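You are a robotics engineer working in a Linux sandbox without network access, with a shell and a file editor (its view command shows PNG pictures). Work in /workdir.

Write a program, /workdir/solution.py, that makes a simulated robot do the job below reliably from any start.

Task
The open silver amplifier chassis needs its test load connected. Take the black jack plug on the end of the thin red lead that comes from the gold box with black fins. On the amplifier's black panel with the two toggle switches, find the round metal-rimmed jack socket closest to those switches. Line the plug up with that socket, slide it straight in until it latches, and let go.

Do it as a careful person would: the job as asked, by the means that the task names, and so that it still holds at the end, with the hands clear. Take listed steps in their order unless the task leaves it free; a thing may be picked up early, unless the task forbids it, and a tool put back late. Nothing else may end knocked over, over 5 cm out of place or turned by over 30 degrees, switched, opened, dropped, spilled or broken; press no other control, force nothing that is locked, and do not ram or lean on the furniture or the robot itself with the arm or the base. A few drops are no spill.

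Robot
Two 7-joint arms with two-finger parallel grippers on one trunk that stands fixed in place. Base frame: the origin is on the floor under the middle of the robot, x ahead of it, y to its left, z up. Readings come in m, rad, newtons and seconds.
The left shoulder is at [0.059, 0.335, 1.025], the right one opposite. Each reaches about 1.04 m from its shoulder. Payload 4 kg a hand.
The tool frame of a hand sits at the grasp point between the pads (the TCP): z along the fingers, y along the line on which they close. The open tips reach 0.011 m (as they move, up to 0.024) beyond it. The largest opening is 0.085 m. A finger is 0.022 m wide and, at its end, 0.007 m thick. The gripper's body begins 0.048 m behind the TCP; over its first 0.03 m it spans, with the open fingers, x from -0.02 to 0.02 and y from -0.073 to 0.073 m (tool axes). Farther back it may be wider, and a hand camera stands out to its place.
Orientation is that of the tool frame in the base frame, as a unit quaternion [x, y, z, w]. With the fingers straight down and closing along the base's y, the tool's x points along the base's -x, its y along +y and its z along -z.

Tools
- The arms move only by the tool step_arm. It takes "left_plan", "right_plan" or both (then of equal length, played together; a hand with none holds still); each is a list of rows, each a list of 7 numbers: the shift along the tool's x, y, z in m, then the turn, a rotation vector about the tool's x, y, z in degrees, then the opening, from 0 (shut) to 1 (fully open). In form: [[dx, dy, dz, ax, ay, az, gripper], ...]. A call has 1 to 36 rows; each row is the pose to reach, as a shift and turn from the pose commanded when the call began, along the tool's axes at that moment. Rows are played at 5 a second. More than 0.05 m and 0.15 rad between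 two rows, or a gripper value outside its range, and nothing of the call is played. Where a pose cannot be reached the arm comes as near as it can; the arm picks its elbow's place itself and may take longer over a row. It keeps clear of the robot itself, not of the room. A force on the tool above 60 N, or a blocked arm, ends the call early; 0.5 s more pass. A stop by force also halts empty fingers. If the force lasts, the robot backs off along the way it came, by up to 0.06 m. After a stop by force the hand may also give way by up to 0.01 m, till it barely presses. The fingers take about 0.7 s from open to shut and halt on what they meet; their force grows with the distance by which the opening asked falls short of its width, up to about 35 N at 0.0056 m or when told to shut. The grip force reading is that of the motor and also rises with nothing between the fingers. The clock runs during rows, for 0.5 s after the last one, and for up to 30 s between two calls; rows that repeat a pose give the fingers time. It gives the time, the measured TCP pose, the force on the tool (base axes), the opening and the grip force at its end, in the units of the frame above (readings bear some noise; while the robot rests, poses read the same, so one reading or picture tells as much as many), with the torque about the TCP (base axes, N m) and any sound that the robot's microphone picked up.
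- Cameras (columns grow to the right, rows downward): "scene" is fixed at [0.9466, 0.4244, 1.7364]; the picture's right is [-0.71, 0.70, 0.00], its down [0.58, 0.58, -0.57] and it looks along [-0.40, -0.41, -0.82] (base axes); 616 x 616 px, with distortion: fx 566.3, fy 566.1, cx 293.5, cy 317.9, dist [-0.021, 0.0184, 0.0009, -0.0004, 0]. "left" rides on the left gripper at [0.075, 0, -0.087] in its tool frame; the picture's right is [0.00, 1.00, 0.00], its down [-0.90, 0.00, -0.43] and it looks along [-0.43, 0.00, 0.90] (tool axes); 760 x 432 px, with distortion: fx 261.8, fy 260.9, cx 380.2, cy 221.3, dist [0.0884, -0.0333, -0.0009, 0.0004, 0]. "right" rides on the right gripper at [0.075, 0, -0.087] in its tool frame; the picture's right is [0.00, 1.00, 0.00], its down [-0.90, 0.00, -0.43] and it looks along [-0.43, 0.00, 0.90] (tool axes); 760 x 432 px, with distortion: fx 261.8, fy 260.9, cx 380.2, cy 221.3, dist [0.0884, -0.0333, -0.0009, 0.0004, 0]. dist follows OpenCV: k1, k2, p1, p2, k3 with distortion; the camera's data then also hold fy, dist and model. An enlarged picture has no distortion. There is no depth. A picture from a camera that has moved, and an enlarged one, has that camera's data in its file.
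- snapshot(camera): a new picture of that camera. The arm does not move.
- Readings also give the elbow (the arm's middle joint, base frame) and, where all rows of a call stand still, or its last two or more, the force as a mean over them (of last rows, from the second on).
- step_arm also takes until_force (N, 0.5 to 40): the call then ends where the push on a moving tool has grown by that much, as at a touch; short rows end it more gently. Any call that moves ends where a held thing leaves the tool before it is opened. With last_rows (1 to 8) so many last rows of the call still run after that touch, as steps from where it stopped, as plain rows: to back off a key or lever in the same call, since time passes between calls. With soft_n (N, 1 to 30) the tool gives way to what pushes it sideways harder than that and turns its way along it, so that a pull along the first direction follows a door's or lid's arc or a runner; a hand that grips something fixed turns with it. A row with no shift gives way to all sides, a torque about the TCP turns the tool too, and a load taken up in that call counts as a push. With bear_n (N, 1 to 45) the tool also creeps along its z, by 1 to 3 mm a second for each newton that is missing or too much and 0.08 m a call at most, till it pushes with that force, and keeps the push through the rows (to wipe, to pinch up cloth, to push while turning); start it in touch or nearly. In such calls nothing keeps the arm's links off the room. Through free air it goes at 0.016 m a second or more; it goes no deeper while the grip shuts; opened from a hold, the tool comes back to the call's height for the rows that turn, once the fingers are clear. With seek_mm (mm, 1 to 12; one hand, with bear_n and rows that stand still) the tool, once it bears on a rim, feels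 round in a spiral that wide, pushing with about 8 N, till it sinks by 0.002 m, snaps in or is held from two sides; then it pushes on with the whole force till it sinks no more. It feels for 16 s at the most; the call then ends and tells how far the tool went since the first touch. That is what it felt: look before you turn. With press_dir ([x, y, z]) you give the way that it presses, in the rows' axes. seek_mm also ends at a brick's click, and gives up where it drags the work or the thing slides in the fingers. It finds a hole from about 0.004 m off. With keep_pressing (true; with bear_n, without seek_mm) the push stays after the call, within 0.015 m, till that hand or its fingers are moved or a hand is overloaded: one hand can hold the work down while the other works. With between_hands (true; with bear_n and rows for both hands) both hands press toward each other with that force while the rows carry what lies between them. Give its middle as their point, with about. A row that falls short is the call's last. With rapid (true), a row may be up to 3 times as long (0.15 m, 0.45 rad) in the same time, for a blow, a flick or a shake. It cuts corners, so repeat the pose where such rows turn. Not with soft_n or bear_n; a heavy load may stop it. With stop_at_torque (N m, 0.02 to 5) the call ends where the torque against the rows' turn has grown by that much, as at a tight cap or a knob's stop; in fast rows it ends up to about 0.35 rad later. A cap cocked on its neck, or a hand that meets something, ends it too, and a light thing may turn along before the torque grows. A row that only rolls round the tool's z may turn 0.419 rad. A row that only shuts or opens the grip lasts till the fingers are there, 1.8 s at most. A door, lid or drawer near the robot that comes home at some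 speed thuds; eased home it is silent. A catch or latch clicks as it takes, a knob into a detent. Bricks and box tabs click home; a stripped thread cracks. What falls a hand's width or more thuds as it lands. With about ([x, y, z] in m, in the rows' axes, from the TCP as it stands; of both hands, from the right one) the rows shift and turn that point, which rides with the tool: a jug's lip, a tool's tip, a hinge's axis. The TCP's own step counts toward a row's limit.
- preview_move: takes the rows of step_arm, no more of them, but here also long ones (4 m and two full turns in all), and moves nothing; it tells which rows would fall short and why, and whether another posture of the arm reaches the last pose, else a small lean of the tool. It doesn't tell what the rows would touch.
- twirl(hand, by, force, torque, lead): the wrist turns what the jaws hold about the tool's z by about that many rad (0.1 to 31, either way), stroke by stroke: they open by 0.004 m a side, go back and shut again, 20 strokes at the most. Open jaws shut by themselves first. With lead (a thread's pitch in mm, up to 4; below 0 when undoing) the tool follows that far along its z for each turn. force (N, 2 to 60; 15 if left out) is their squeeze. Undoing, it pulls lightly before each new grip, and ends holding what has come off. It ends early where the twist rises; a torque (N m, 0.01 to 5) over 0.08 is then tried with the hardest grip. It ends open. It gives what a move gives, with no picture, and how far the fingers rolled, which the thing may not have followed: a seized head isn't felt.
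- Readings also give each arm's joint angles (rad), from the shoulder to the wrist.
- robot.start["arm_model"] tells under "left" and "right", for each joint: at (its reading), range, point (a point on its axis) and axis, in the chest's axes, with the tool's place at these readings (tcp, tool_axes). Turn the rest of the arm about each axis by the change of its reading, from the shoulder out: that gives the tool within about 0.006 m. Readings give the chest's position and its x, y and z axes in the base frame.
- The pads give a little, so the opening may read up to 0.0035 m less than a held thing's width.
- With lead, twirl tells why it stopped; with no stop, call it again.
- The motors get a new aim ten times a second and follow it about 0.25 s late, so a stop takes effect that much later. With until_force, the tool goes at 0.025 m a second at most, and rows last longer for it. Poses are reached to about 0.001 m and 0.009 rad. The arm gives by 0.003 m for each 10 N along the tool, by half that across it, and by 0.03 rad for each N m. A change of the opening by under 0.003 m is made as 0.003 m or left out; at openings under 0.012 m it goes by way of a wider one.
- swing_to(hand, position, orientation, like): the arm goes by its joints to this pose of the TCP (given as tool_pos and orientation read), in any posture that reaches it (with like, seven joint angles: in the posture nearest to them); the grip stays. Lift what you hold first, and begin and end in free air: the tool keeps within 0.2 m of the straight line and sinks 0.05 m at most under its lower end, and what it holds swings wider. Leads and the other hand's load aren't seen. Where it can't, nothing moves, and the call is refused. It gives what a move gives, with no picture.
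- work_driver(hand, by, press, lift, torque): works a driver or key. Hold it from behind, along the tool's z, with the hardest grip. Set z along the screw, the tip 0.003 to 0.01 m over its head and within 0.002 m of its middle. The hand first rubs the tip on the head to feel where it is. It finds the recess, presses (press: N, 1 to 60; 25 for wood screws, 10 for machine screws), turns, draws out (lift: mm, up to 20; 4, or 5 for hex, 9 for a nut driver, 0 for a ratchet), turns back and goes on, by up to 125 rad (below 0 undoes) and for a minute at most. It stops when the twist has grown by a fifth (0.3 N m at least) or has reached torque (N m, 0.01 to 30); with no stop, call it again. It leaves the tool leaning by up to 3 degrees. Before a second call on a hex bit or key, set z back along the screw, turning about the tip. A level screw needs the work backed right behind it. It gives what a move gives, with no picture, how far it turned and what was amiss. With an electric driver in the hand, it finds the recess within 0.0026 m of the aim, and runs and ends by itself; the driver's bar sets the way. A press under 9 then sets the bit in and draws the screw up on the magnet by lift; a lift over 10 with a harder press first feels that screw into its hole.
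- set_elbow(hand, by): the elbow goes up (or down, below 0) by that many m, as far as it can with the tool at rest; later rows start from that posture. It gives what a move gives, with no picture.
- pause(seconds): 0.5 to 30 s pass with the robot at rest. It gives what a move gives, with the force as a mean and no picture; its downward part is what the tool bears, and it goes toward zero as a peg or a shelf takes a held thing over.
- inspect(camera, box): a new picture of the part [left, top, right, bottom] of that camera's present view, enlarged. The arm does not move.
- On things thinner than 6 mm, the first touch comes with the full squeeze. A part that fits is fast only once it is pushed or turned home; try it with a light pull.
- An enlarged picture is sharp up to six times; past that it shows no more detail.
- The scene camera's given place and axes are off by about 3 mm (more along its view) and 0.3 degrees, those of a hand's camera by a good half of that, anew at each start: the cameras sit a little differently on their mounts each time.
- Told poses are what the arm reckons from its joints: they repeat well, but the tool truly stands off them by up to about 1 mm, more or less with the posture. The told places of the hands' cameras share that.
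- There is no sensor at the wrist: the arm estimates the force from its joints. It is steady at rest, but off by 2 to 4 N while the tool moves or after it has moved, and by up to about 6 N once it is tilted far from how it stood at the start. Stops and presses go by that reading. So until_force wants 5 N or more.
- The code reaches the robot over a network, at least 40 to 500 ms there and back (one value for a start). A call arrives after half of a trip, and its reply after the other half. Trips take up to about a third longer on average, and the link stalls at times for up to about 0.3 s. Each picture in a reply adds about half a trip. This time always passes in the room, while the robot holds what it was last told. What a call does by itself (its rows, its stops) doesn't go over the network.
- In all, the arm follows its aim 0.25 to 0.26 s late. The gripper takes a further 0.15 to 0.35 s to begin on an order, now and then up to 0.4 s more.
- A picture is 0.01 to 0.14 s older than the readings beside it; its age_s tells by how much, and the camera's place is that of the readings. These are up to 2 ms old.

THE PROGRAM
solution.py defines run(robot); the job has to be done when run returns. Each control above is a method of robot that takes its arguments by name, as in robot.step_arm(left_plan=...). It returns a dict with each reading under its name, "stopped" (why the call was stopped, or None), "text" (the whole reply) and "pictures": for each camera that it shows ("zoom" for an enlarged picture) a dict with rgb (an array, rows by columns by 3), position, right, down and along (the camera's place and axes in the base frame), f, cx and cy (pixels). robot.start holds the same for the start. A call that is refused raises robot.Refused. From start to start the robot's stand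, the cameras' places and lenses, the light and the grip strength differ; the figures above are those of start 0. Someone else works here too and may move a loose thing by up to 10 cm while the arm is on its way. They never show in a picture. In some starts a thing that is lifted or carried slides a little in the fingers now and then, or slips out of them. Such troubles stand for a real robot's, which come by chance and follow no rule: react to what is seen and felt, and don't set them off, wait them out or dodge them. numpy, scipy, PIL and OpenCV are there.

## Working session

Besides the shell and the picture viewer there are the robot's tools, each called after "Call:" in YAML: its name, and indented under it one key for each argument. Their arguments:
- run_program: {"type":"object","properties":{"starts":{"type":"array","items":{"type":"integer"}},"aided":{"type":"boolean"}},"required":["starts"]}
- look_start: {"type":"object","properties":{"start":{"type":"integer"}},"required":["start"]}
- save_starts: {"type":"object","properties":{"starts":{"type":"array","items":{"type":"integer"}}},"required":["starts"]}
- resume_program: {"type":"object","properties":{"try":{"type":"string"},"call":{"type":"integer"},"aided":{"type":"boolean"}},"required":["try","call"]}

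Start 0 reads:
clock: 0.0
left_tool_pos: [0.3974, 0.2316, 1.1809]
left_orientation: [0.0, 1.0, 0.0, 0.0]
left_ft_force: [0.0, 0.0, 0.0]
left_torque: [0.0, 0.0, 0.0]
left_opening: 0.0851
left_grip_force: 0.2
left_joint angles: [-0.258, 0.136, -0.644, 1.309, 0.082, 1.723, 2.773]
left_elbow: [0.1101, 0.3498, 1.4419]
right_tool_pos: [0.3633, -0.0972, 1.1904]
right_orientation: [0.0, 1.0, 0.0, 0.001]
right_ft_force: [0.0, 0.0, 0.0]
right_torque: [0.0, 0.0, 0.0]
right_opening: 0.0851
right_grip_force: 0.0
right_joint angles: [0.641, 0.176, -0.014, 1.199, 0.003, 1.765, 2.489]
right_elbow: [0.122, -0.2901, 1.4389]
chest position: [-0.0, 0.0002, 1.0249]
chest axes: [[1.0, -0.0002, 0.0], [0.0002, 1.0, 0.0], [0.0, 0.0, 1.0]]
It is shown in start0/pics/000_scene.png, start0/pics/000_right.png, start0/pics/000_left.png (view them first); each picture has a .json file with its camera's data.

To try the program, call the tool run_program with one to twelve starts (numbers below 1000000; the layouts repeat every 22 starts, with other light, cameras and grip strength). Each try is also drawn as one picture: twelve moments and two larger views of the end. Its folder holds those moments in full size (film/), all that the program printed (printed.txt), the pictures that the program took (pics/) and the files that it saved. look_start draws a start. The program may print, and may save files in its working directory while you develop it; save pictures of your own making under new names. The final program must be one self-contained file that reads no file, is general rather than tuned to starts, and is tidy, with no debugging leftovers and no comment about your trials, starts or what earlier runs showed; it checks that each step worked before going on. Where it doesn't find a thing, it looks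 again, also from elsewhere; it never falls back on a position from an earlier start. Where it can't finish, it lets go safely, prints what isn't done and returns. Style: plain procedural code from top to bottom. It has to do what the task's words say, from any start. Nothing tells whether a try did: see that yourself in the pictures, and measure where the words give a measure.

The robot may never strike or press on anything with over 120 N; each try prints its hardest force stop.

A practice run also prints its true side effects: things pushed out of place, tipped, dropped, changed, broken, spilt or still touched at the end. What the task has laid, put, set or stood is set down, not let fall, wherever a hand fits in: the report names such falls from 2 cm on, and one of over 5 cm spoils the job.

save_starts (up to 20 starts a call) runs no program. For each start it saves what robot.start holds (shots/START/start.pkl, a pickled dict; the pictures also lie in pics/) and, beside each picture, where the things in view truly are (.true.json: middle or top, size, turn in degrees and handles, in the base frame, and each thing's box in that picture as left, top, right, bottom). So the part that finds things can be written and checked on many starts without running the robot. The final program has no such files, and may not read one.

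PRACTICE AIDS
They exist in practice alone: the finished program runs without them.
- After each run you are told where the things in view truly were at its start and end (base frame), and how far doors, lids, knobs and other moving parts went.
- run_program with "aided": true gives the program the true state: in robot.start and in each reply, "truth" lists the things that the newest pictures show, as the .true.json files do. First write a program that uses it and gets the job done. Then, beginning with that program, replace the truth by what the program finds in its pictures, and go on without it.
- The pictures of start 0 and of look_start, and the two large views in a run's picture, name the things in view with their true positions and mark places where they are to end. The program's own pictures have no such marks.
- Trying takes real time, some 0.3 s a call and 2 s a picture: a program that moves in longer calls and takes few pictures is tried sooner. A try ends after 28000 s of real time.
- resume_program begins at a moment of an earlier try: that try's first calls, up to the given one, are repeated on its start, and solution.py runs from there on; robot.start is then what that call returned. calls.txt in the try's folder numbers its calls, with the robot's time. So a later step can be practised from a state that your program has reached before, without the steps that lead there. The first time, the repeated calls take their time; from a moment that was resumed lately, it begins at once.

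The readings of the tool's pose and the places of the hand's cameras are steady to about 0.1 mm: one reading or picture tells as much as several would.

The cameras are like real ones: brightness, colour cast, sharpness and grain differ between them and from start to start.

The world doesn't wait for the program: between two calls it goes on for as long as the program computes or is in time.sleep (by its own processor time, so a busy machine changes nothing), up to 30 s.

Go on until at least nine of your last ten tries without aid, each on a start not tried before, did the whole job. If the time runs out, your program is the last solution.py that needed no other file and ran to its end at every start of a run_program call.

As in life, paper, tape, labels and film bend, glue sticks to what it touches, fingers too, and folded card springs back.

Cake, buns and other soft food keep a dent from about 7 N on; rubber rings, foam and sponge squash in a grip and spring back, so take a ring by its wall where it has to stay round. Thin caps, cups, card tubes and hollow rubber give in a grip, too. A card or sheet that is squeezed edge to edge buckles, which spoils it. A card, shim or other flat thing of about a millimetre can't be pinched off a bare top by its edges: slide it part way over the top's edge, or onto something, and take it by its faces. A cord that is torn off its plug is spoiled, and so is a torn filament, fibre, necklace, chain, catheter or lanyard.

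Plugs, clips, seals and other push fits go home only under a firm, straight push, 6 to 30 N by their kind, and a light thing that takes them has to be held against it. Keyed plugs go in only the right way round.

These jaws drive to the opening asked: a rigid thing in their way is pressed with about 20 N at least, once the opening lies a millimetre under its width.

```bash
cd /workdir; ls -laR . | head -50; cat start0/pics/*.json; nproc; free -g; python3 -V
```

```text
.:
total 16
drwxr-xr-x  4 agent agent 4096 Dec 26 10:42 .
drwxr-xr-x 22 root  root  4096 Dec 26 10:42 ..
drwxr-xr-x  2 agent agent 4096 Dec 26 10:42 pics
drwxr-xr-x  3 agent agent 4096 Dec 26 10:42 start0

./pics:
total 8
drwxr-xr-x 2 agent agent 4096 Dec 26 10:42 .
drwxr-xr-x 4 agent agent 4096 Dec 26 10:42 ..

./start0:
total 12
drwxr-xr-x 3 agent agent 4096 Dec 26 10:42 .
drwxr-xr-x 4 agent agent 4096 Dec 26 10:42 ..
drwxr-xr-x 2 agent agent 4096 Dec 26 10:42 pics

./start0/pics:
total 1496
drwxr-xr-x 2 agent agent   4096 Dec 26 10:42 .
drwxr-xr-x 3 agent agent   4096 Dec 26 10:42 ..
-rw-r--r-- 1 agent agent    274 Jan  1  1970 000_left.json
-rw-r--r-- 1 agent agent 455007 Jan  1  1970 000_left.png
-rw-r--r-- 1 agent agent    272 Jan  1  1970 000_right.json
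-rw-r--r-- 1 agent agent 465354 Jan  1  1970 000_right.png
-rw-r--r-- 1 agent agent    276 Jan  1  1970 000_scene.json
-rw-r--r-- 1 agent agent 582922 Jan  1  1970 000_scene.png
{"position": [0.3222, 0.2316, 1.269], "right": [0.0005, 1.0, -0.0009], "down": [0.9032, -0.0001, 0.4293], "along": [0.4293, -0.001, -0.9032], "f": 261.8, "cx": 380.2, "cy": 221.3, "fy": 260.9, "dist": [0.0884, -0.0333, -0.0009, 0.0004, 0], "model": "radial", "age_s": 0.038}{"position": [0.2876, -0.097, 1.2779], "right": [0.0, 1.0, -0.0001], "down": [0.9028, 0.0001, 0.4301], "along": [0.4301, -0.0001, -0.9028], "f": 261.8, "cx": 380.2, "cy": 221.3, "fy": 260.9, "dist": [0.0884, -0.0333, -0.0009, 0.0004, 0], "model": "radial", "age_s": 0.044}{"position": [0.9466, 0.4244, 1.7364], "right": [-0.7097, 0.7045, 0.0], "down": [0.5774, 0.5817, -0.5729], "along": [-0.4036, -0.4066, -0.8197], "f": 566.3, "cx": 293.5, "cy": 317.9, "fy": 566.1, "dist": [-0.021, 0.0184, 0.0009, -0.0004, 0], "model": "radial", "age_s": 0.052}2
               total        used        free      shared  buff/cache   available
Mem:               3           0           3           0           0           3
Swap:              0           0           0
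Python 3.13.15
```

View /workdir/start0/pics/000_scene.png

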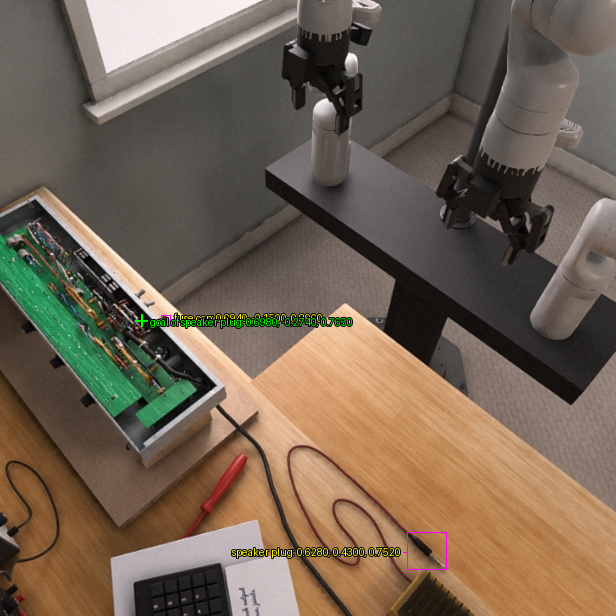

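View /workdir/start0/pics/000_right.png

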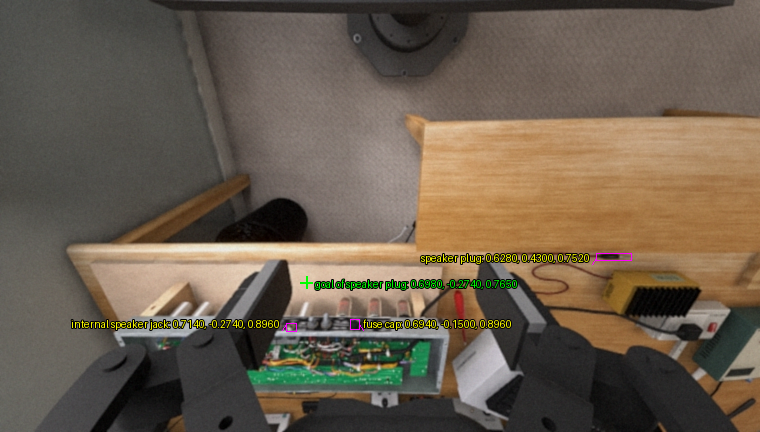

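View /workdir/start0/pics/000_left.png

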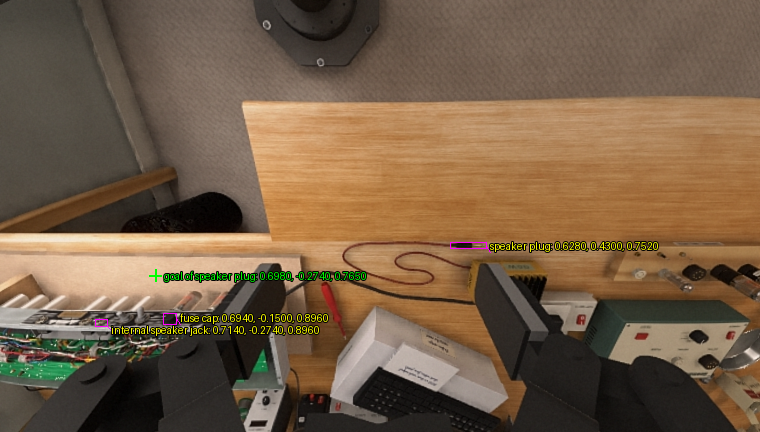

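Call:
save_starts:
  starts: [0,1,2,3,4,5,6,7,8,9,10,11,12,13,14,15,16,17,18,19]

```text
shots/0: start.pkl, pics/000_scene.true.json, pics/000_right.true.json, pics/000_left.true.json
shots/1: start.pkl, pics/000_scene.true.json, pics/000_right.true.json, pics/000_left.true.json
shots/2: start.pkl, pics/000_scene.true.json, pics/000_right.true.json, pics/000_left.true.json
shots/3: start.pkl, pics/000_scene.true.json, pics/000_right.true.json, pics/000_left.true.json
shots/4: start.pkl, pics/000_scene.true.json, pics/000_right.true.json, pics/000_left.true.json
shots/5: start.pkl, pics/000_scene.true.json, pics/000_right.true.json, pics/000_left.true.json
shots/6: start.pkl, pics/000_scene.true.json, pics/000_right.true.json, pics/000_left.true.json
shots/7: start.pkl, pics/000_scene.true.json, pics/000_right.true.json, pics/000_left.true.json
shots/8: start.pkl, pics/000_scene.true.json, pics/000_right.true.json, pics/000_left.true.json
shots/9: start.pkl, pics/000_scene.true.json, pics/000_right.true.json, pics/000_left.true.json
shots/10: start.pkl, pics/000_scene.true.json, pics/000_right.true.json, pics/000_left.true.json
shots/11: start.pkl, pics/000_scene.true.json, pics/000_right.true.json, pics/000_left.true.json
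shots/12: start.pkl, pics/000_scene.true.json, pics/000_right.true.json, pics/000_left.true.json
shots/13: start.pkl, pics/000_scene.true.json, pics/000_right.true.json, pics/000_left.true.json
shots/14: start.pkl, pics/000_scene.true.json, pics/000_right.true.json, pics/000_left.true.json
shots/15: start.pkl, pics/000_scene.true.json, pics/000_right.true.json, pics/000_left.true.json
shots/16: start.pkl, pics/000_scene.true.json, pics/000_right.true.json, pics/000_left.true.json
shots/17: start.pkl, pics/000_scene.true.json, pics/000_right.true.json, pics/000_left.true.json
shots/18: start.pkl, pics/000_scene.true.json, pics/000_right.true.json, pics/000_left.true.json
shots/19: start.pkl, pics/000_scene.true.json, pics/000_right.true.json, pics/000_left.true.json
```

Call:
look_start:
  start: 1

```text
clock: 0.0
left_tool_pos: [0.3381, 0.1658, 1.2109]
left_orientation: [0.0, 1.0, 0.0, 0.0]
left_ft_force: [0.0, 0.0, 0.0]
left_torque: [0.0, 0.0, 0.0]
left_opening: 0.085
left_grip_force: 0.0
left_joint angles: [0.473, 0.044, -0.061, 1.286, 0.003, 1.812, 2.609]
left_elbow: [0.078, 0.327, 1.4451]
right_tool_pos: [0.3957, -0.2343, 1.1297]
right_orientation: [0.0, 1.0, 0.001, 0.0]
right_ft_force: [0.0, 0.0, 0.0]
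right_torque: [0.0, 0.0, 0.0]
right_opening: 0.085
right_grip_force: 0.1
right_joint angles: [-0.737, 0.291, -1.344, 1.478, 0.283, 1.595, 2.552]
right_elbow: [0.1379, -0.4151, 1.43]
chest position: [-0.0, -0.0003, 1.0246]
chest axes: [[1.0, 0.0, 0.0], [0.0, 1.0, 0.0], [0.0, 0.0, 1.0]]
pictures: runs/002_start1/pics/000_scene.png, runs/002_start1/pics/000_right.png, runs/002_start1/pics/000_left.png
```

Call:
save_starts:
  starts: [20,21,22,23,24,25,26,27,28,29,30,31,32,33,34,35,36,37,38,39]

```text
shots/20: start.pkl, pics/000_scene.true.json, pics/000_right.true.json, pics/000_left.true.json
shots/21: start.pkl, pics/000_scene.true.json, pics/000_right.true.json, pics/000_left.true.json
shots/22: start.pkl, pics/000_scene.true.json, pics/000_right.true.json, pics/000_left.true.json
shots/23: start.pkl, pics/000_scene.true.json, pics/000_right.true.json, pics/000_left.true.json
shots/24: start.pkl, pics/000_scene.true.json, pics/000_right.true.json, pics/000_left.true.json
shots/25: start.pkl, pics/000_scene.true.json, pics/000_right.true.json, pics/000_left.true.json
shots/26: start.pkl, pics/000_scene.true.json, pics/000_right.true.json, pics/000_left.true.json
shots/27: start.pkl, pics/000_scene.true.json, pics/000_right.true.json, pics/000_left.true.json
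shots/28: start.pkl, pics/000_scene.true.json, pics/000_right.true.json, pics/000_left.true.json
shots/29: start.pkl, pics/000_scene.true.json, pics/000_right.true.json, pics/000_left.true.json
shots/30: start.pkl, pics/000_scene.true.json, pics/000_right.true.json, pics/000_left.true.json
shots/31: start.pkl, pics/000_scene.true.json, pics/000_right.true.json, pics/000_left.true.json
shots/32: start.pkl, pics/000_scene.true.json, pics/000_right.true.json, pics/000_left.true.json
shots/33: start.pkl, pics/000_scene.true.json, pics/000_right.true.json, pics/000_left.true.json
shots/34: start.pkl, pics/000_scene.true.json, pics/000_right.true.json, pics/000_left.true.json
shots/35: start.pkl, pics/000_scene.true.json, pics/000_right.true.json, pics/000_left.true.json
shots/36: start.pkl, pics/000_scene.true.json, pics/000_right.true.json, pics/000_left.true.json
shots/37: start.pkl, pics/000_scene.true.json, pics/000_right.true.json, pics/000_left.true.json
shots/38: start.pkl, pics/000_scene.true.json, pics/000_right.true.json, pics/000_left.true.json
shots/39: start.pkl, pics/000_scene.true.json, pics/000_right.true.json, pics/000_left.true.json
```

```bash
cd /workdir; ls shots/0 shots/0/pics; cat shots/0/pics/*.true.json; python3 -c "
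import pickle
d=pickle.load(open('shots/0/start.pkl','rb'))
for k,v in d.items():
    if k=='pictures':
        for c,p in v.items(): print(c,{a:(b if a!='rgb' else b.shape) for a,b in p.items()})
    else: print(k,':',v)
"; pip list 2>/dev/null
```

```text
shots/0:
pics
start.pkl

shots/0/pics:
000_left.json
000_left.png
000_left.true.json
000_right.json
000_right.png
000_right.true.json
000_scene.json
000_scene.png
000_scene.true.json
{"time_s": 0.0, "things": [{"name": "speaker plug", "centre": [0.628, 0.43, 0.752], "size": [0.013, 0.013, 0.07], "yaw": -177.0, "tilt": 90, "foot_top_z": [0.745, 0.758], "box": [450, 242, 486, 248]}, {"name": "internal speaker jack", "centre": [0.714, -0.274, 0.896], "size": [0.016, 0.016, 0.033], "yaw": -91.0, "tilt": 90, "foot_top_z": [0.888, 0.904], "box": [95, 319, 107, 326]}, {"name": "fuse cap", "centre": [0.694, -0.15, 0.896], "size": [0.016, 0.016, 0.009], "yaw": -91.0, "tilt": 90, "foot_top_z": [0.888, 0.904], "box": [163, 313, 176, 324]}]}{"time_s": 0.0, "things": [{"name": "speaker plug", "centre": [0.628, 0.43, 0.752], "size": [0.013, 0.013, 0.07], "yaw": -177.0, "tilt": 90, "foot_top_z": [0.745, 0.758], "box": [596, 253, 631, 260]}, {"name": "internal speaker jack", "centre": [0.714, -0.274, 0.896], "size": [0.016, 0.016, 0.033], "yaw": -91.0, "tilt": 90, "foot_top_z": [0.888, 0.904], "box": [286, 323, 296, 331]}, {"name": "fuse cap", "centre": [0.694, -0.15, 0.896], "size": [0.016, 0.016, 0.009], "yaw": -91.0, "tilt": 90, "foot_top_z": [0.888, 0.904], "box": [350, 319, 359, 329]}]}{"time_s": 0.0, "things": [{"name": "speaker plug", "centre": [0.628, 0.43, 0.752], "size": [0.013, 0.013, 0.07], "yaw": -177.0, "tilt": 90, "foot_top_z": [0.745, 0.758], "box": [407, 532, 446, 569]}, {"name": "internal speaker jack", "centre": [0.714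, -0.274, 0.896], "size": [0.016, 0.016, 0.033], "yaw": -91.0, "tilt": 90, "foot_top_z": [0.888, 0.904]}, {"name": "fuse cap", "centre": [0.694, -0.15, 0.896], "size": [0.016, 0.016, 0.009], "yaw": -91.0, "tilt": 90, "foot_top_z": [0.888, 0.904], "box": [161, 315, 170, 325]}]}stopped : None
text : clock: 0.0
left_tool_pos: [0.3974, 0.2316, 1.1809]
left_orientation: [0.0, 1.0, 0.0, 0.0]
left_ft_force: [0.0, 0.0, 0.0]
left_torque: [0.0, 0.0, 0.0]
left_opening: 0.0851
left_grip_force: 0.2
left_joint angles: [-0.258, 0.136, -0.644, 1.309, 0.082, 1.723, 2.773]
left_elbow: [0.1101, 0.3498, 1.4419]
right_tool_pos: [0.3633, -0.0972, 1.1904]
right_orientation: [0.0, 1.0, 0.0, 0.001]
right_ft_force: [0.0, 0.0, 0.0]
right_torque: [0.0, 0.0, 0.0]
right_opening: 0.0851
right_grip_force: 0.0
right_joint angles: [0.641, 0.176, -0.014, 1.199, 0.003, 1.765, 2.489]
right_elbow: [0.122, -0.2901, 1.4389]
chest position: [-0.0, 0.0002, 1.0249]
chest axes: [[1.0, -0.0002, 0.0], [0.0002, 1.0, 0.0], [0.0, 0.0, 1.0]]
clock : 0.0
left_tool_pos : [0.3974, 0.2316, 1.1809]
left_orientation : [0.0, 1.0, 0.0, 0.0]
left_ft_force : [0.0, 0.0, 0.0]
left_torque : [0.0, 0.0, 0.0]
left_opening : 0.0851
left_grip_force : 0.2
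left_joint angles : [-0.258, 0.136, -0.644, 1.309, 0.082, 1.723, 2.773]
left_elbow : [0.1101, 0.3498, 1.4419]
right_tool_pos : [0.3633, -0.0972, 1.1904]
right_orientation : [0.0, 1.0, 0.0, 0.001]
right_ft_force : [0.0, 0.0, 0.0]
right_torque : [0.0, 0.0, 0.0]
right_opening : 0.0851
right_grip_force : 0.0
right_joint angles : [0.641, 0.176, -0.014, 1.199, 0.003, 1.765, 2.489]
right_elbow : [0.122, -0.2901, 1.4389]
chest position : [-0.0, 0.0002, 1.0249]
chest axes : [[1.0, -0.0002, 0.0], [0.0002, 1.0, 0.0], [0.0, 0.0, 1.0]]
scene {'position': array([0.9466, 0.4244, 1.7364]), 'right': array([-0.7097,  0.7045,  0.    ]), 'down': array([ 0.5774,  0.5817, -0.5729]), 'along': array([-0.4036, -0.4066, -0.8197]), 'f': 566.3, 'cx': 293.5, 'cy': 317.9, 'fy': 566.1, 'dist': array([-0.021 ,  0.0184,  0.0009, -0.0004,  0.    ]), 'model': 'radial', 'age_s': 0.052, 'rgb': (616, 616, 3)}
right {'position': array([ 0.2876, -0.097 ,  1.2779]), 'right': array([ 0.e+00,  1.e+00, -1.e-04]), 'down': array([9.028e-01, 1.000e-04, 4.301e-01]), 'along': array([ 4.301e-01, -1.000e-04, -9.028e-01]), 'f': 261.8, 'cx': 380.2, 'cy': 221.3, 'fy': 260.9, 'dist': array([ 0.0884, -0.0333, -0.0009,  0.0004,  0.    ]), 'model': 'radial', 'age_s': 0.044, 'rgb': (432, 760, 3)}
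left {'position': array([0.3222, 0.2316, 1.269 ]), 'right': array([ 5.e-04,  1.e+00, -9.e-04]), 'down': array([ 9.032e-01, -1.000e-04,  4.293e-01]), 'along': array([ 0.4293, -0.001 , -0.9032]), 'f': 261.8, 'cx': 380.2, 'cy': 221.3, 'fy': 260.9, 'dist': array([ 0.0884, -0.0333, -0.0009,  0.0004,  0.    ]), 'model': 'radial', 'age_s': 0.038, 'rgb': (432, 760, 3)}
arm_model : {'left': {'at': [-0.25901, 0.13631, -0.64438, 1.30865, 0.08238, 1.72299, 2.77315], 'range': [[-3.05433, 3.05433], [-2.19911, 2.19911], [-3.05433, 3.05433], [0.03491, 2.53073], [-3.05433, 3.05433], [-2.04204, 2.04204], [-3.05433, 3.05433]], 'point': [[0.06, 0.33, -0.1284], [0.0586, 0.3352, 0.0], [0.0846, 0.3487, 0.2084], [0.1099, 0.3501, 0.4174], [0.2997, 0.27, 0.4495], [0.3974, 0.2322, 0.4656], [0.3973, 0.2319, 0.2982]], 'axis': [[0.0, 0.0, -1.0], [-0.2562, 0.9666, 0.0], [0.1314, 0.0348, 0.9907], [0.3705, 0.9252, -0.0816], [0.9221, -0.3559, 0.1518], [0.3601, 0.9329, -0.0004], [0.0001, -0.0005, -1.0]], 'slides': [False, False, False, False, False, False, False], 'tcp': [0.3973, 0.2319, 0.1561], 'tool_axes': [[-1.0, 0.0, -0.0001], [0.0, 1.0, -0.0005], [0.0001, -0.0005, -1.0]]}, 'right': {'at': [0.64019, 0.1768, -0.01431, 1.19939, 0.00279, 1.76453, 2.48832], 'range': [[-3.05433, 3.05433], [-2.19911, 2.19911], [-3.05433, 3.05433], [0.03491, 2.53073], [-3.05433, 3.05433], [-2.04204, 2.04204], [-3.05433, 3.05433]], 'point': [[0.06, -0.33, -0.1284], [0.0632, -0.3343, 0.0], [0.0967, -0.3173, 0.2071], [0.1225, -0.2902, 0.4142], [0.2809, -0.1607, 0.4546], [0.3633, -0.0974, 0.4751], [0.3633, -0.0972, 0.3076]], 'axis': [[0.0, 0.0, 1.0], [-0.5974, 0.8019, 0.0], [-0.141, -0.105, -0.9844], [-0.6087, 0.7934, 0.0025], [-0.7787, -0.5968, -0.1935], [-0.6083, 0.7937, -0.0002], [-0.0009, -0.0005, 1.0]], 'slides': [False, False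, False, False, False, False, False], 'tcp': [0.3635, -0.0971, 0.1656], 'tool_axes': [[-1.0, -0.0006, -0.0009], [-0.0006, 1.0, 0.0005], [0.0009, 0.0005, -1.0]]}}
```

```bash
cd /workdir; cat > tab.py <<'E'
import json,pickle,numpy as np
from PIL import Image
for s in range(40):
    d=pickle.load(open(f'shots/{s}/start.pkl','rb'))
    T={}
    for c in('scene','left','right'):
        for t in json.load(open(f'shots/{s}/pics/000_{c}.true.json'))['things']:
            T[t['name']]=t
    print(s,' | '.join(f"{n[:9]} {t['centre']} y{t['yaw']} t{t.get('tilt')}" for n,t in T.items()), d['left_tool_pos'],d['right_tool_pos'],d['chest position'],d['pictures']['scene']['position'], [t['size'] for t in T.values()] if s<3 else '')
for c,w,h in(('scene',400,400),('left',570,324),('right',570,324)):
  for k in range(2):
    n=4 if c=='scene' else 3
    im=Image.new('RGB',(w*n,h*(12//n)))
    for i in range(12):
        s=k*11+i
        im.paste(Image.open(f'shots/{s}/pics/000_{c}.png').resize((w,h)),(i%n*w,i//n*h))
    im.save(f'pics/m_{c}{k}.png')
E
python3 tab.py; python3 -c "import cv2,scipy,numpy;print(cv2.__version__,scipy.__version__,numpy.__version__)"
```

```text
0 speaker p [0.628, 0.43, 0.752] y-177.0 t90 | internal  [0.714, -0.274, 0.896] y-91.0 t90 | fuse cap [0.694, -0.15, 0.896] y-91.0 t90 [0.3974, 0.2316, 1.1809] [0.3633, -0.0972, 1.1904] [-0.0, 0.0002, 1.0249] [0.9466 0.4244 1.7364] [[0.013, 0.013, 0.07], [0.016, 0.016, 0.033], [0.016, 0.016, 0.009]]
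4.12.0 1.16.1 2.3.5Traceback (most recent call last):
  File "/workdir/tab.py", line 9, in <module>
    print(s,' | '.join(f"{n[:9]} {t['centre']} y{t['yaw']} t{t.get('tilt')}" for n,t in T.items()), d['left_tool_pos'],d['right_tool_pos'],d['chest position'],d['pictures']['scene']['position'], [t['size'] for t in T.values()] if s<3 else '')
            ~~~~~~~~~~^^^^^^^^^^^^^^^^^^^^^^^^^^^^^^^^^^^^^^^^^^^^^^^^^^^^^^^^^^^^^^^^^^^^^^^^^^^^
  File "/workdir/tab.py", line 9, in <genexpr>
    print(s,' | '.join(f"{n[:9]} {t['centre']} y{t['yaw']} t{t.get('tilt')}" for n,t in T.items()), d['left_tool_pos'],d['right_tool_pos'],d['chest position'],d['pictures']['scene']['position'], [t['size'] for t in T.values()] if s<3 else '')
                                                 ~^^^^^^^
KeyError: 'yaw'
```

```bash
cd /workdir; sed -i "s/t\['yaw'\]/t.get('yaw')/" tab.py; python3 tab.py
```

```text
0 speaker p [0.628, 0.43, 0.752] y-177.0 t90 | internal  [0.714, -0.274, 0.896] y-91.0 t90 | fuse cap [0.694, -0.15, 0.896] y-91.0 t90 [0.3974, 0.2316, 1.1809] [0.3633, -0.0972, 1.1904] [-0.0, 0.0002, 1.0249] [0.9466 0.4244 1.7364] [[0.013, 0.013, 0.07], [0.016, 0.016, 0.033], [0.016, 0.016, 0.009]]Traceback (most recent call last):
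  File "/workdir/tab.py", line 9, in <module>
    print(s,' | '.join(f"{n[:9]} {t['centre']} y{t.get('yaw')} t{t.get('tilt')}" for n,t in T.items()), d['left_tool_pos'],d['right_tool_pos'],d['chest position'],d['pictures']['scene']['position'], [t['size'] for t in T.values()] if s<3 else '')
                                                                                                                                                                                                        ~^^^^^^^^
KeyError: 'size'
```

```bash
cd /workdir; cat shots/1/pics/*.true.json; echo; sed -i "s/t\['size'\]/t.get('size')/" tab.py; python3 tab.py
```

```text
{"time_s": 0.0, "things": [{"name": "speaker plug", "centre": [0.628, 0.33, 0.752], "size": [0.013, 0.013, 0.07], "yaw": -177.0, "tilt": 90, "foot_top_z": [0.745, 0.758], "box": [430, 258, 461, 264]}, {"name": "internal speaker jack", "centre": [0.714, -0.374, 0.896], "size": [0.016, 0.016, 0.033], "yaw": -91.0, "tilt": 90, "foot_top_z": [0.888, 0.904], "box": [100, 331, 112, 338]}, {"name": "fuse cap", "centre": [0.694, -0.25, 0.896], "size": [0.016, 0.016, 0.009], "yaw": -91.0, "tilt": 90, "foot_top_z": [0.888, 0.904], "box": [163, 327, 176, 336]}, {"name": "amplifier power switch", "centre": [0.689, -0.307, 0.886], "handles": [[0.684, -0.307, 0.884]], "moves": "turns", "axis": [0.02, 1.0, 0.0], "pivot": [0.697, -0.307, 0.889], "now": -18.0, "shut_open": [-18.0, 18.0], "box": [139, 321, 146, 330]}, {"name": "amplifier standby switch", "centre": [0.688, -0.334, 0.892], "handles": [[0.683, -0.334, 0.894]], "moves": "turns", "axis": [0.02, 1.0, 0.0], "pivot": [0.697, -0.334, 0.89], "now": 18.0, "shut_open": [-18.0, 18.0], "box": [121, 324, 130, 331]}]}{"time_s": 0.0, "things": [{"name": "speaker plug", "centre": [0.628, 0.33, 0.752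], "size": [0.013, 0.013, 0.07], "yaw": -177.0, "tilt": 90, "foot_top_z": [0.745, 0.758], "box": [640, 255, 679, 262]}, {"name": "internal speaker jack", "centre": [0.714, -0.374, 0.896], "size": [0.016, 0.016, 0.033], "yaw": -91.0, "tilt": 90, "foot_top_z": [0.888, 0.904], "box": [291, 337, 303, 346]}, {"name": "fuse cap", "centre": [0.694, -0.25, 0.896], "size": [0.016, 0.016, 0.009], "yaw": -91.0, "tilt": 90, "foot_top_z": [0.888, 0.904], "box": [365, 332, 375, 344]}, {"name": "amplifier power switch", "centre": [0.689, -0.307, 0.886], "handles": [[0.684, -0.307, 0.884]], "moves": "turns", "axis": [0.02, 1.0, 0.0], "pivot": [0.697, -0.307, 0.889], "now": -18.0, "shut_open": [-18.0, 18.0], "box": [334, 325, 340, 336]}, {"name": "amplifier standby switch", "centre": [0.688, -0.334, 0.892], "handles": [[0.683, -0.334, 0.894]], "moves": "turns", "axis": [0.02, 1.0, 0.0], "pivot": [0.697, -0.334, 0.89], "now": 18.0, "shut_open": [-18.0, 18.0], "box": [317, 329, 323, 337]}]}{"time_s": 0.0, "things": [{"name": "speaker plug", "centre": [0.628, 0.33, 0.752], "size": [0.013, 0.013, 0.07], "yaw": -177.0, "tilt": 90, "foot_top_z": [0.745, 0.758], "box": [484, 380, 512, 395]}, {"name": "internal speaker jack", "centre": [0.714, -0.374, 0.896], "size": [0.016, 0.016, 0.033], "yaw": -91.0, "tilt": 90, "foot_top_z": [0.888, 0.904]}, {"name": "fuse cap", "centre": [0.694, -0.25, 0.896], "size": [0.016, 0.016, 0.009], "yaw": -91.0, "tilt": 90, "foot_top_z": [0.888, 0.904], "box": [255, 491, 268, 501]}, {"name": "amplifier power switch", "centre": [0.689, -0.307, 0.886], "handles": [[0.684, -0.307, 0.884]], "moves": "turns", "axis": [0.02, 1.0, 0.0], "pivot": [0.697, -0.307, 0.889], "now": -18.0, "shut_open": [-18.0, 18.0], "box": [219, 509, 227, 518]}, {"name": "amplifier standby switch",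 "centre": [0.688, -0.334, 0.892], "handles": [[0.683, -0.334, 0.894]], "moves": "turns", "axis": [0.02, 1.0, 0.0], "pivot": [0.697, -0.334, 0.89], "now": 18.0, "shut_open": [-18.0, 18.0], "box": [200, 514, 209, 526]}]}
0 speaker p [0.628, 0.43, 0.752] y-177.0 t90 | internal  [0.714, -0.274, 0.896] y-91.0 t90 | fuse cap [0.694, -0.15, 0.896] y-91.0 t90 [0.3974, 0.2316, 1.1809] [0.3633, -0.0972, 1.1904] [-0.0, 0.0002, 1.0249] [0.9466 0.4244 1.7364] [[0.013, 0.013, 0.07], [0.016, 0.016, 0.033], [0.016, 0.016, 0.009]]
1 speaker p [0.628, 0.33, 0.752] y-177.0 t90 | internal  [0.714, -0.374, 0.896] y-91.0 t90 | fuse cap [0.694, -0.25, 0.896] y-91.0 t90 | amplifier [0.689, -0.307, 0.886] yNone tNone | amplifier [0.688, -0.334, 0.892] yNone tNone [0.3381, 0.1658, 1.2109] [0.3957, -0.2343, 1.1297] [-0.0, -0.0003, 1.0246] [ 1.0831 -0.4207  1.5905] [[0.013, 0.013, 0.07], [0.016, 0.016, 0.033], [0.016, 0.016, 0.009], None, None]
2 speaker p [0.628, 0.38, 0.752] y-177.0 t90 | internal  [0.714, -0.324, 0.896] y-91.0 t90 [0.3267, 0.1869, 1.2165] [0.3598, -0.11, 1.1934] [-0.0, 0.0001, 1.0247] [ 1.1255 -0.4667  1.4828] [[0.013, 0.013, 0.07], [0.016, 0.016, 0.033]]
3 speaker p [0.628, 0.43, 0.752] y-177.0 t90 | internal  [0.714, -0.274, 0.896] y-91.0 t90 | fuse cap [0.694, -0.15, 0.896] y-91.0 t90 | amplifier [0.689, -0.207, 0.886] yNone tNone | amplifier [0.688, -0.234, 0.892] yNone tNone | power val [0.734, -0.183, 0.831] y-91.0 t180 | rectifier [0.737, -0.047, 0.833] y-91.0 t180 | valve shi [0.732, -0.267, 0.836] y-91.0 t180 [0.3771, 0.2629, 1.1684] [0.4434, -0.1199, 1.1366] [0.0001, 0.0, 1.0247] [ 1.0382 -0.4245  1.6015] 
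4 speaker p [0.628, 0.33, 0.752] y-177.0 t90 | internal  [0.714, -0.374, 0.896] y-91.0 t90 [0.4278, 0.1679, 1.1257] [0.3391, -0.1634, 1.1955] [0.0002, 0.0, 1.0248] [1.1003 0.4406 1.5246] 
5 speaker p [0.628, 0.38, 0.752] y-177.0 t90 | internal  [0.714, -0.324, 0.896] y-91.0 t90 | fuse cap [0.694, -0.2, 0.896] y-91.0 t90 | amplifier [0.689, -0.257, 0.886] yNone tNone | amplifier [0.688, -0.284, 0.892] yNone tNone | power val [0.734, -0.233, 0.831] y-91.0 t180 | rectifier [0.737, -0.097, 0.833] y-91.0 t180 | valve shi [0.732, -0.318, 0.836] y-91.0 t180 [0.4119, 0.2045, 1.1271] [0.4358, -0.1469, 1.1187] [-0.0001, 0.0002, 1.0249] [1.0566 0.5236 1.5592] 
6 speaker p [0.628, 0.43, 0.752] y-177.0 t90 | internal  [0.714, -0.274, 0.896] y-91.0 t90 | fuse cap [0.694, -0.15, 0.896] y-91.0 t90 | amplifier [0.689, -0.207, 0.886] yNone tNone | amplifier [0.688, -0.234, 0.892] yNone tNone [0.3298, 0.1811, 1.2088] [0.3613, -0.1052, 1.1638] [-0.0001, 0.0001, 1.0247] [ 1.1482 -0.1339  1.6445] 
7 speaker p [0.628, 0.33, 0.752] y-177.0 t90 | internal  [0.714, -0.374, 0.896] y-91.0 t90 | fuse cap [0.694, -0.25, 0.896] y-91.0 t90 | amplifier [0.689, -0.307, 0.886] yNone tNone | amplifier [0.688, -0.334, 0.892] yNone tNone | power val [0.736, -0.213, 0.831] y-91.0 t180 [0.3225, 0.5595, 1.1529] [0.4135, -0.2018, 1.1394] [-0.0001, 0.0001, 1.0249] [ 1.1628 -0.1842  1.6954] 
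8 speaker p [0.628, 0.38, 0.752] y-177.0 t90 | internal  [0.714, -0.324, 0.896] y-91.0 t90 | fuse cap [0.694, -0.2, 0.896] y-91.0 t90 | amplifier [0.689, -0.257, 0.886] yNone tNone | amplifier [0.688, -0.284, 0.892] yNone tNone | power val [0.734, -0.233, 0.831] y-91.0 t180 | rectifier [0.737, -0.097, 0.833] y-91.0 t180 | valve shi [0.732, -0.318, 0.836] y-91.0 t180 [0.335, 0.1713, 1.187] [0.4295, -0.1638, 1.1162] [-0.0002, 0.0002, 1.0247] [0.6999 0.6788 1.6103] 
9 speaker p [0.628, 0.43, 0.752] y-177.0 t90 | internal  [0.714, -0.274, 0.896] y-91.0 t90 | fuse cap [0.694, -0.15, 0.896] y-91.0 t90 | amplifier [0.689, -0.207, 0.886] yNone tNone | amplifier [0.688, -0.234, 0.892] yNone tNone | power val [0.736, -0.113, 0.831] y-91.0 t180 | rectifier [0.737, -0.047, 0.833] y-91.0 t180 | valve shi [0.73, -0.358, 0.836] y-91.0 t180 | amplifier [0.786, -0.281, 0.858] y-91.0 t0 [0.4111, 0.2058, 1.1247] [0.4369, -0.1437, 1.0944] [0.0001, 0.0001, 1.0247] [ 1.0318 -0.2258  1.7235] 
10 speaker p [0.628, 0.33, 0.752] y-177.0 t90 | internal  [0.714, -0.374, 0.896] y-91.0 t90 | fuse cap [0.694, -0.25, 0.896] y-91.0 t90 | amplifier [0.689, -0.307, 0.886] yNone tNone | amplifier [0.688, -0.334, 0.892] yNone tNone [0.3411, 0.1595, 1.1877] [0.4174, -0.1932, 1.1568] [0.0002, -0.0002, 1.0247] [0.924  0.6698 1.432 ] 
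11 speaker p [0.628, 0.38, 0.752] y-177.0 t90 | internal  [0.714, -0.324, 0.896] y-91.0 t90 [0.355, 0.1267, 1.1565] [0.3465, -0.1481, 1.199] [-0.0002, -0.0, 1.0248] [ 0.9805 -0.2596  1.7414] 
12 speaker p [0.628, 0.33, 0.752] y-177.0 t90 | internal  [0.714, -0.374, 0.896] y-91.0 t90 [0.3568, 0.1187, 1.1617] [0.3353, -0.1709, 1.1998] [-0.0002, -0.0001, 1.0248] [0.8376 0.7769 1.9189] 
13 speaker p [0.628, 0.38, 0.752] y-177.0 t90 | internal  [0.714, -0.324, 0.896] y-91.0 t90 | fuse cap [0.694, -0.2, 0.896] y-91.0 t90 | amplifier [0.689, -0.257, 0.886] yNone tNone | amplifier [0.688, -0.284, 0.892] yNone tNone | speaker l [0.674, 0.235, 0.748] yNone tNone | power val [0.734, -0.233, 0.831] y-91.0 t180 | rectifier [0.737, -0.097, 0.833] y-91.0 t180 [0.4258, 0.174, 1.0942] [0.4349, -0.1505, 1.1361] [0.0002, 0.0, 1.0248] [ 1.2049 -0.0792  1.618 ] 
14 speaker p [0.628, 0.33, 0.752] y-177.0 t90 | internal  [0.714, -0.374, 0.896] y-91.0 t90 | speaker l [0.674, 0.185, 0.748] yNone tNone [0.4308, 0.1608, 1.0941] [0.328, -0.184, 1.2091] [0.0, -0.0001, 1.0247] [1.1246 0.1949 1.6383] 
15 speaker p [0.628, 0.38, 0.752] y-177.0 t90 | internal  [0.714, -0.324, 0.896] y-91.0 t90 [0.4307, 0.1612, 1.1206] [0.3487, -0.1418, 1.1912] [0.0, 0.0001, 1.0248] [ 1.1372 -0.0523  1.6751] 
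16 speaker p [0.628, 0.33, 0.752] y-177.0 t90 | internal  [0.714, -0.374, 0.896] y-91.0 t90 | fuse cap [0.694, -0.25, 0.896] y-91.0 t90 | amplifier [0.689, -0.307, 0.886] yNone tNone | amplifier [0.688, -0.334, 0.892] yNone tNone | power val [0.736, -0.213, 0.831] y-91.0 t180 | rectifier [0.737, -0.147, 0.833] y-91.0 t180 [0.4215, 0.1832, 1.1335] [0.4137, -0.2018, 1.1378] [0.0001, -0.0, 1.025] [ 1.0514 -0.4295  1.6249] 
17 speaker p [0.628, 0.38, 0.752] y-177.0 t90 | internal  [0.714, -0.324, 0.896] y-91.0 t90 | fuse cap [0.694, -0.2, 0.896] y-91.0 t90 | amplifier [0.689, -0.257, 0.886] yNone tNone | amplifier [0.688, -0.284, 0.892] yNone tNone | power val [0.734, -0.233, 0.831] y-91.0 t180 | rectifier [0.737, -0.097, 0.833] y-91.0 t180 | speaker l [0.674, 0.235, 0.748] yNone tNone [0.4301, 0.1622, 1.1152] [0.4183, -0.1898, 1.1288] [0.0, -0.0002, 1.0247] [ 1.248  -0.3171  1.4708] 
18 speaker p [0.628, 0.38, 0.752] y-177.0 t90 | internal  [0.714, -0.324, 0.896] y-91.0 t90 [0.3375, 0.1651, 1.1894] [0.3398, -0.1607, 1.2109] [-0.0001, 0.0001, 1.0248] [ 0.8074 -0.5541  1.6545] 
19 speaker p [0.628, 0.38, 0.752] y-177.0 t90 | internal  [0.714, -0.324, 0.896] y-91.0 t90 | fuse cap [0.694, -0.2, 0.896] y-91.0 t90 [0.3471, 0.1446, 1.2028] [0.3472, -0.1457, 1.1631] [0.0, 0.0001, 1.0248] [ 1.2652 -0.1104  1.5215] 
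20 speaker p [0.628, 0.38, 0.752] y-177.0 t90 | internal  [0.714, -0.324, 0.896] y-91.0 t90 | fuse cap [0.694, -0.2, 0.896] y-91.0 t90 | amplifier [0.689, -0.257, 0.886] yNone tNone | amplifier [0.688, -0.284, 0.892] yNone tNone | power val [0.734, -0.233, 0.831] y-91.0 t180 | rectifier [0.737, -0.097, 0.833] y-91.0 t180 | valve shi [0.732, -0.317, 0.836] y-91.0 t180 [0.3416, 0.1579, 1.1798] [0.4399, -0.1335, 1.0946] [0.0002, 0.0, 1.0248] [ 0.7419 -0.5983  1.6398] 
21 speaker p [0.628, 0.38, 0.752] y-177.0 t90 | internal  [0.714, -0.324, 0.896] y-91.0 t90 | fuse cap [0.694, -0.2, 0.896] y-91.0 t90 | amplifier [0.689, -0.257, 0.886] yNone tNone | amplifier [0.688, -0.284, 0.892] yNone tNone | power val [0.734, -0.233, 0.831] y-91.0 t180 | rectifier [0.737, -0.097, 0.833] y-91.0 t180 | valve shi [0.732, -0.318, 0.836] y-91.0 t180 | amplifier [0.786, -0.331, 0.858] y-91.0 t0 [0.3242, 0.1907, 1.1883] [0.436, -0.1461, 1.0943] [-0.0, 0.0001, 1.0249] [1.0999 0.9379 1.6488] 
22 speaker p [0.628, 0.43, 0.752] y-177.0 t90 | internal  [0.714, -0.274, 0.896] y-91.0 t90 | fuse cap [0.694, -0.15, 0.896] y-91.0 t90 | amplifier [0.689, -0.207, 0.886] yNone tNone | amplifier [0.688, -0.234, 0.892] yNone tNone [0.3098, 0.2141, 1.2081] [0.3529, -0.1286, 1.1582] [0.0001, 0.0001, 1.0248] [0.8282 0.8058 1.449 ] 
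23 speaker p [0.628, 0.33, 0.752] y-177.0 t90 | internal  [0.714, -0.374, 0.896] y-91.0 t90 | fuse cap [0.694, -0.25, 0.896] y-91.0 t90 | amplifier [0.689, -0.307, 0.886] yNone tNone | amplifier [0.688, -0.334, 0.892] yNone tNone | power val [0.734, -0.283, 0.831] y-91.0 t180 | rectifier [0.737, -0.147, 0.833] y-91.0 t180 [0.3528, 0.1294, 1.1786] [0.4103, -0.2077, 1.121] [-0.0, -0.0001, 1.0247] [ 1.1213 -0.5454  1.4442] 
24 speaker p [0.628, 0.38, 0.752] y-177.0 t90 | internal  [0.714, -0.324, 0.896] y-91.0 t90 | fuse cap [0.694, -0.2, 0.896] y-91.0 t90 | amplifier [0.689, -0.257, 0.886] yNone tNone | amplifier [0.688, -0.284, 0.892] yNone tNone | rectifier [0.737, -0.097, 0.833] y-91.0 t180 | power val [0.734, -0.233, 0.831] y-91.0 t180 | valve shi [0.732, -0.317, 0.836] y-91.0 t180 [0.4168, 0.1943, 1.141] [0.4421, -0.1272, 1.0941] [-0.0001, -0.0, 1.0249] [ 0.8039 -0.6497  1.5631] 
25 speaker p [0.628, 0.43, 0.752] y-177.0 t90 | fuse cap [0.694, -0.15, 0.896] y-91.0 t90 | amplifier [0.689, -0.207, 0.886] yNone tNone | amplifier [0.688, -0.234, 0.892] yNone tNone | power val [0.734, -0.183, 0.831] y-91.0 t180 | rectifier [0.737, -0.047, 0.833] y-91.0 t180 | valve shi [0.731, -0.313, 0.836] y-91.0 t180 | amplifier [0.786, -0.281, 0.858] y-91.0 t0 [0.3262, 0.1876, 1.204] [0.4488, -0.0977, 1.0943] [-0.0001, -0.0001, 1.0248] [0.7278 0.852  1.4315] 
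26 speaker p [0.628, 0.33, 0.752] y-177.0 t90 | internal  [0.714, -0.374, 0.896] y-91.0 t90 [0.4407, 0.1309, 1.1322] [0.3498, -0.1382, 1.1922] [-0.0001, 0.0, 1.0247] [ 1.2417 -0.0623  1.5552] 
27 speaker p [0.628, 0.38, 0.752] y-177.0 t90 | internal  [0.714, -0.324, 0.896] y-91.0 t90 | fuse cap [0.694, -0.2, 0.896] y-91.0 t90 | amplifier [0.689, -0.257, 0.886] yNone tNone | amplifier [0.688, -0.284, 0.892] yNone tNone | power val [0.736, -0.163, 0.831] y-91.0 t180 [0.4001, 0.2269, 1.1656] [0.4109, -0.2059, 1.1282] [-0.0, 0.0001, 1.0247] [1.0523 0.3379 1.6834] 
28 speaker p [0.628, 0.43, 0.752] y-177.0 t90 | internal  [0.714, -0.274, 0.896] y-91.0 t90 | fuse cap [0.694, -0.15, 0.896] y-91.0 t90 | amplifier [0.689, -0.207, 0.886] yNone tNone | amplifier [0.688, -0.234, 0.892] yNone tNone | power val [0.734, -0.183, 0.831] y-91.0 t180 | rectifier [0.737, -0.047, 0.833] y-91.0 t180 | valve shi [0.732, -0.268, 0.836] y-91.0 t180 | amplifier [0.786, -0.281, 0.858] y-91.0 t0 [0.3439, 0.1524, 1.1814] [0.4452, -0.1136, 1.1205] [-0.0002, 0.0, 1.0247] [1.263  0.1284 1.5467] 
29 speaker p [0.628, 0.33, 0.752] y-177.0 t90 | internal  [0.714, -0.374, 0.896] y-91.0 t90 | speaker l [0.674, 0.185, 0.748] yNone tNone [0.441, 0.13, 1.0943] [0.3457, -0.149, 1.1944] [0.0001, 0.0003, 1.0249] [ 1.2134 -0.1272  1.5798] 
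30 speaker p [0.628, 0.38, 0.752] y-177.0 t90 | internal  [0.714, -0.324, 0.896] y-91.0 t90 | fuse cap [0.694, -0.2, 0.896] y-91.0 t90 | amplifier [0.689, -0.257, 0.886] yNone tNone | amplifier [0.688, -0.284, 0.892] yNone tNone | power val [0.734, -0.233, 0.831] y-91.0 t180 | rectifier [0.737, -0.097, 0.833] y-91.0 t180 | valve shi [0.732, -0.318, 0.836] y-91.0 t180 [0.3342, 0.1733, 1.2057] [0.4399, -0.1351, 1.0946] [0.0, 0.0, 1.0247] [ 0.7452 -0.7026  1.5196] 
31 speaker p [0.628, 0.43, 0.752] y-177.0 t90 | internal  [0.714, -0.274, 0.896] y-91.0 t90 | fuse cap [0.694, -0.15, 0.896] y-91.0 t90 [0.3406, 0.1595, 1.1944] [0.3548, -0.1251, 1.1852] [-0.0, -0.0001, 1.025] [ 0.6772 -0.4886  1.7255] 
32 speaker p [0.628, 0.33, 0.752] y-177.0 t90 | internal  [0.714, -0.374, 0.896] y-91.0 t90 | speaker l [0.674, 0.185, 0.748] yNone tNone [0.4309, 0.1606, 1.0941] [0.3253, -0.1887, 1.1891] [0.0, -0.0001, 1.0248] [0.9211 0.5407 1.5878] 
33 speaker p [0.628, 0.38, 0.752] y-177.0 t90 | internal  [0.714, -0.324, 0.896] y-91.0 t90 | fuse cap [0.694, -0.2, 0.896] y-91.0 t90 | amplifier [0.689, -0.257, 0.886] yNone tNone | amplifier [0.688, -0.284, 0.892] yNone tNone | power val [0.734, -0.233, 0.831] y-91.0 t180 | rectifier [0.737, -0.097, 0.833] y-91.0 t180 | valve shi [0.732, -0.318, 0.836] y-91.0 t180 [0.3356, 0.1701, 1.2115] [0.4348, -0.1493, 1.1156] [0.0, -0.0001, 1.0248] [1.2718 0.5624 1.8604] 
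34 speaker p [0.628, 0.33, 0.752] y-177.0 t90 | internal  [0.714, -0.374, 0.896] y-91.0 t90 | fuse cap [0.694, -0.25, 0.896] y-91.0 t90 | amplifier [0.689, -0.307, 0.886] yNone tNone | amplifier [0.688, -0.334, 0.892] yNone tNone [0.3374, 0.1659, 1.1896] [0.3949, -0.2357, 1.1871] [0.0001, 0.0003, 1.0248] [1.1682 0.3621 2.0066] 
35 speaker p [0.628, 0.38, 0.752] y-177.0 t90 | internal  [0.714, -0.324, 0.896] y-91.0 t90 | fuse cap [0.694, -0.2, 0.896] y-91.0 t90 | amplifier [0.689, -0.257, 0.886] yNone tNone | amplifier [0.688, -0.284, 0.892] yNone tNone | rectifier [0.737, -0.097, 0.833] y-91.0 t180 | power val [0.734, -0.233, 0.831] y-91.0 t180 [0.3403, 0.1598, 1.1754] [0.4411, -0.1297, 1.124] [0.0002, -0.0001, 1.0246] [1.0164 0.9938 1.6404] 
36 speaker p [0.628, 0.33, 0.752] y-177.0 t90 | internal  [0.714, -0.374, 0.896] y-91.0 t90 | fuse cap [0.694, -0.25, 0.896] y-91.0 t90 | amplifier [0.689, -0.307, 0.886] yNone tNone | amplifier [0.688, -0.334, 0.892] yNone tNone | speaker l [0.674, 0.185, 0.748] yNone tNone [0.4437, 0.1195, 1.0938] [0.4002, -0.227, 1.1635] [0.0002, 0.0, 1.0248] [1.043  0.171  1.7255] 
37 speaker p [0.628, 0.38, 0.752] y-177.0 t90 | internal  [0.714, -0.324, 0.896] y-91.0 t90 | fuse cap [0.694, -0.2, 0.896] y-91.0 t90 | amplifier [0.689, -0.257, 0.886] yNone tNone | amplifier [0.688, -0.284, 0.892] yNone tNone | power val [0.734, -0.233, 0.831] y-91.0 t180 | rectifier [0.737, -0.097, 0.833] y-91.0 t180 [0.427, 0.1703, 1.1278] [0.4304, -0.1616, 1.1343] [0.0001, -0.0001, 1.0245] [ 1.2111 -0.3316  1.5118] 
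38 speaker p [0.628, 0.33, 0.752] y-177.0 t90 | internal  [0.714, -0.374, 0.896] y-91.0 t90 | fuse cap [0.694, -0.25, 0.896] y-91.0 t90 | amplifier [0.689, -0.307, 0.886] yNone tNone | amplifier [0.688, -0.334, 0.892] yNone tNone [0.3596, 0.1093, 1.184] [0.4071, -0.2145, 1.1463] [0.0001, -0.0001, 1.0248] [0.9602 0.312  1.7234] 
39 speaker p [0.628, 0.38, 0.752] y-177.0 t90 | internal  [0.714, -0.324, 0.896] y-91.0 t90 | fuse cap [0.694, -0.2, 0.896] y-91.0 t90 [0.4292, 0.1646, 1.1234] [0.3504, -0.1371, 1.175] [-0.0, 0.0, 1.0249] [0.7863 0.4905 1.7387] 
```

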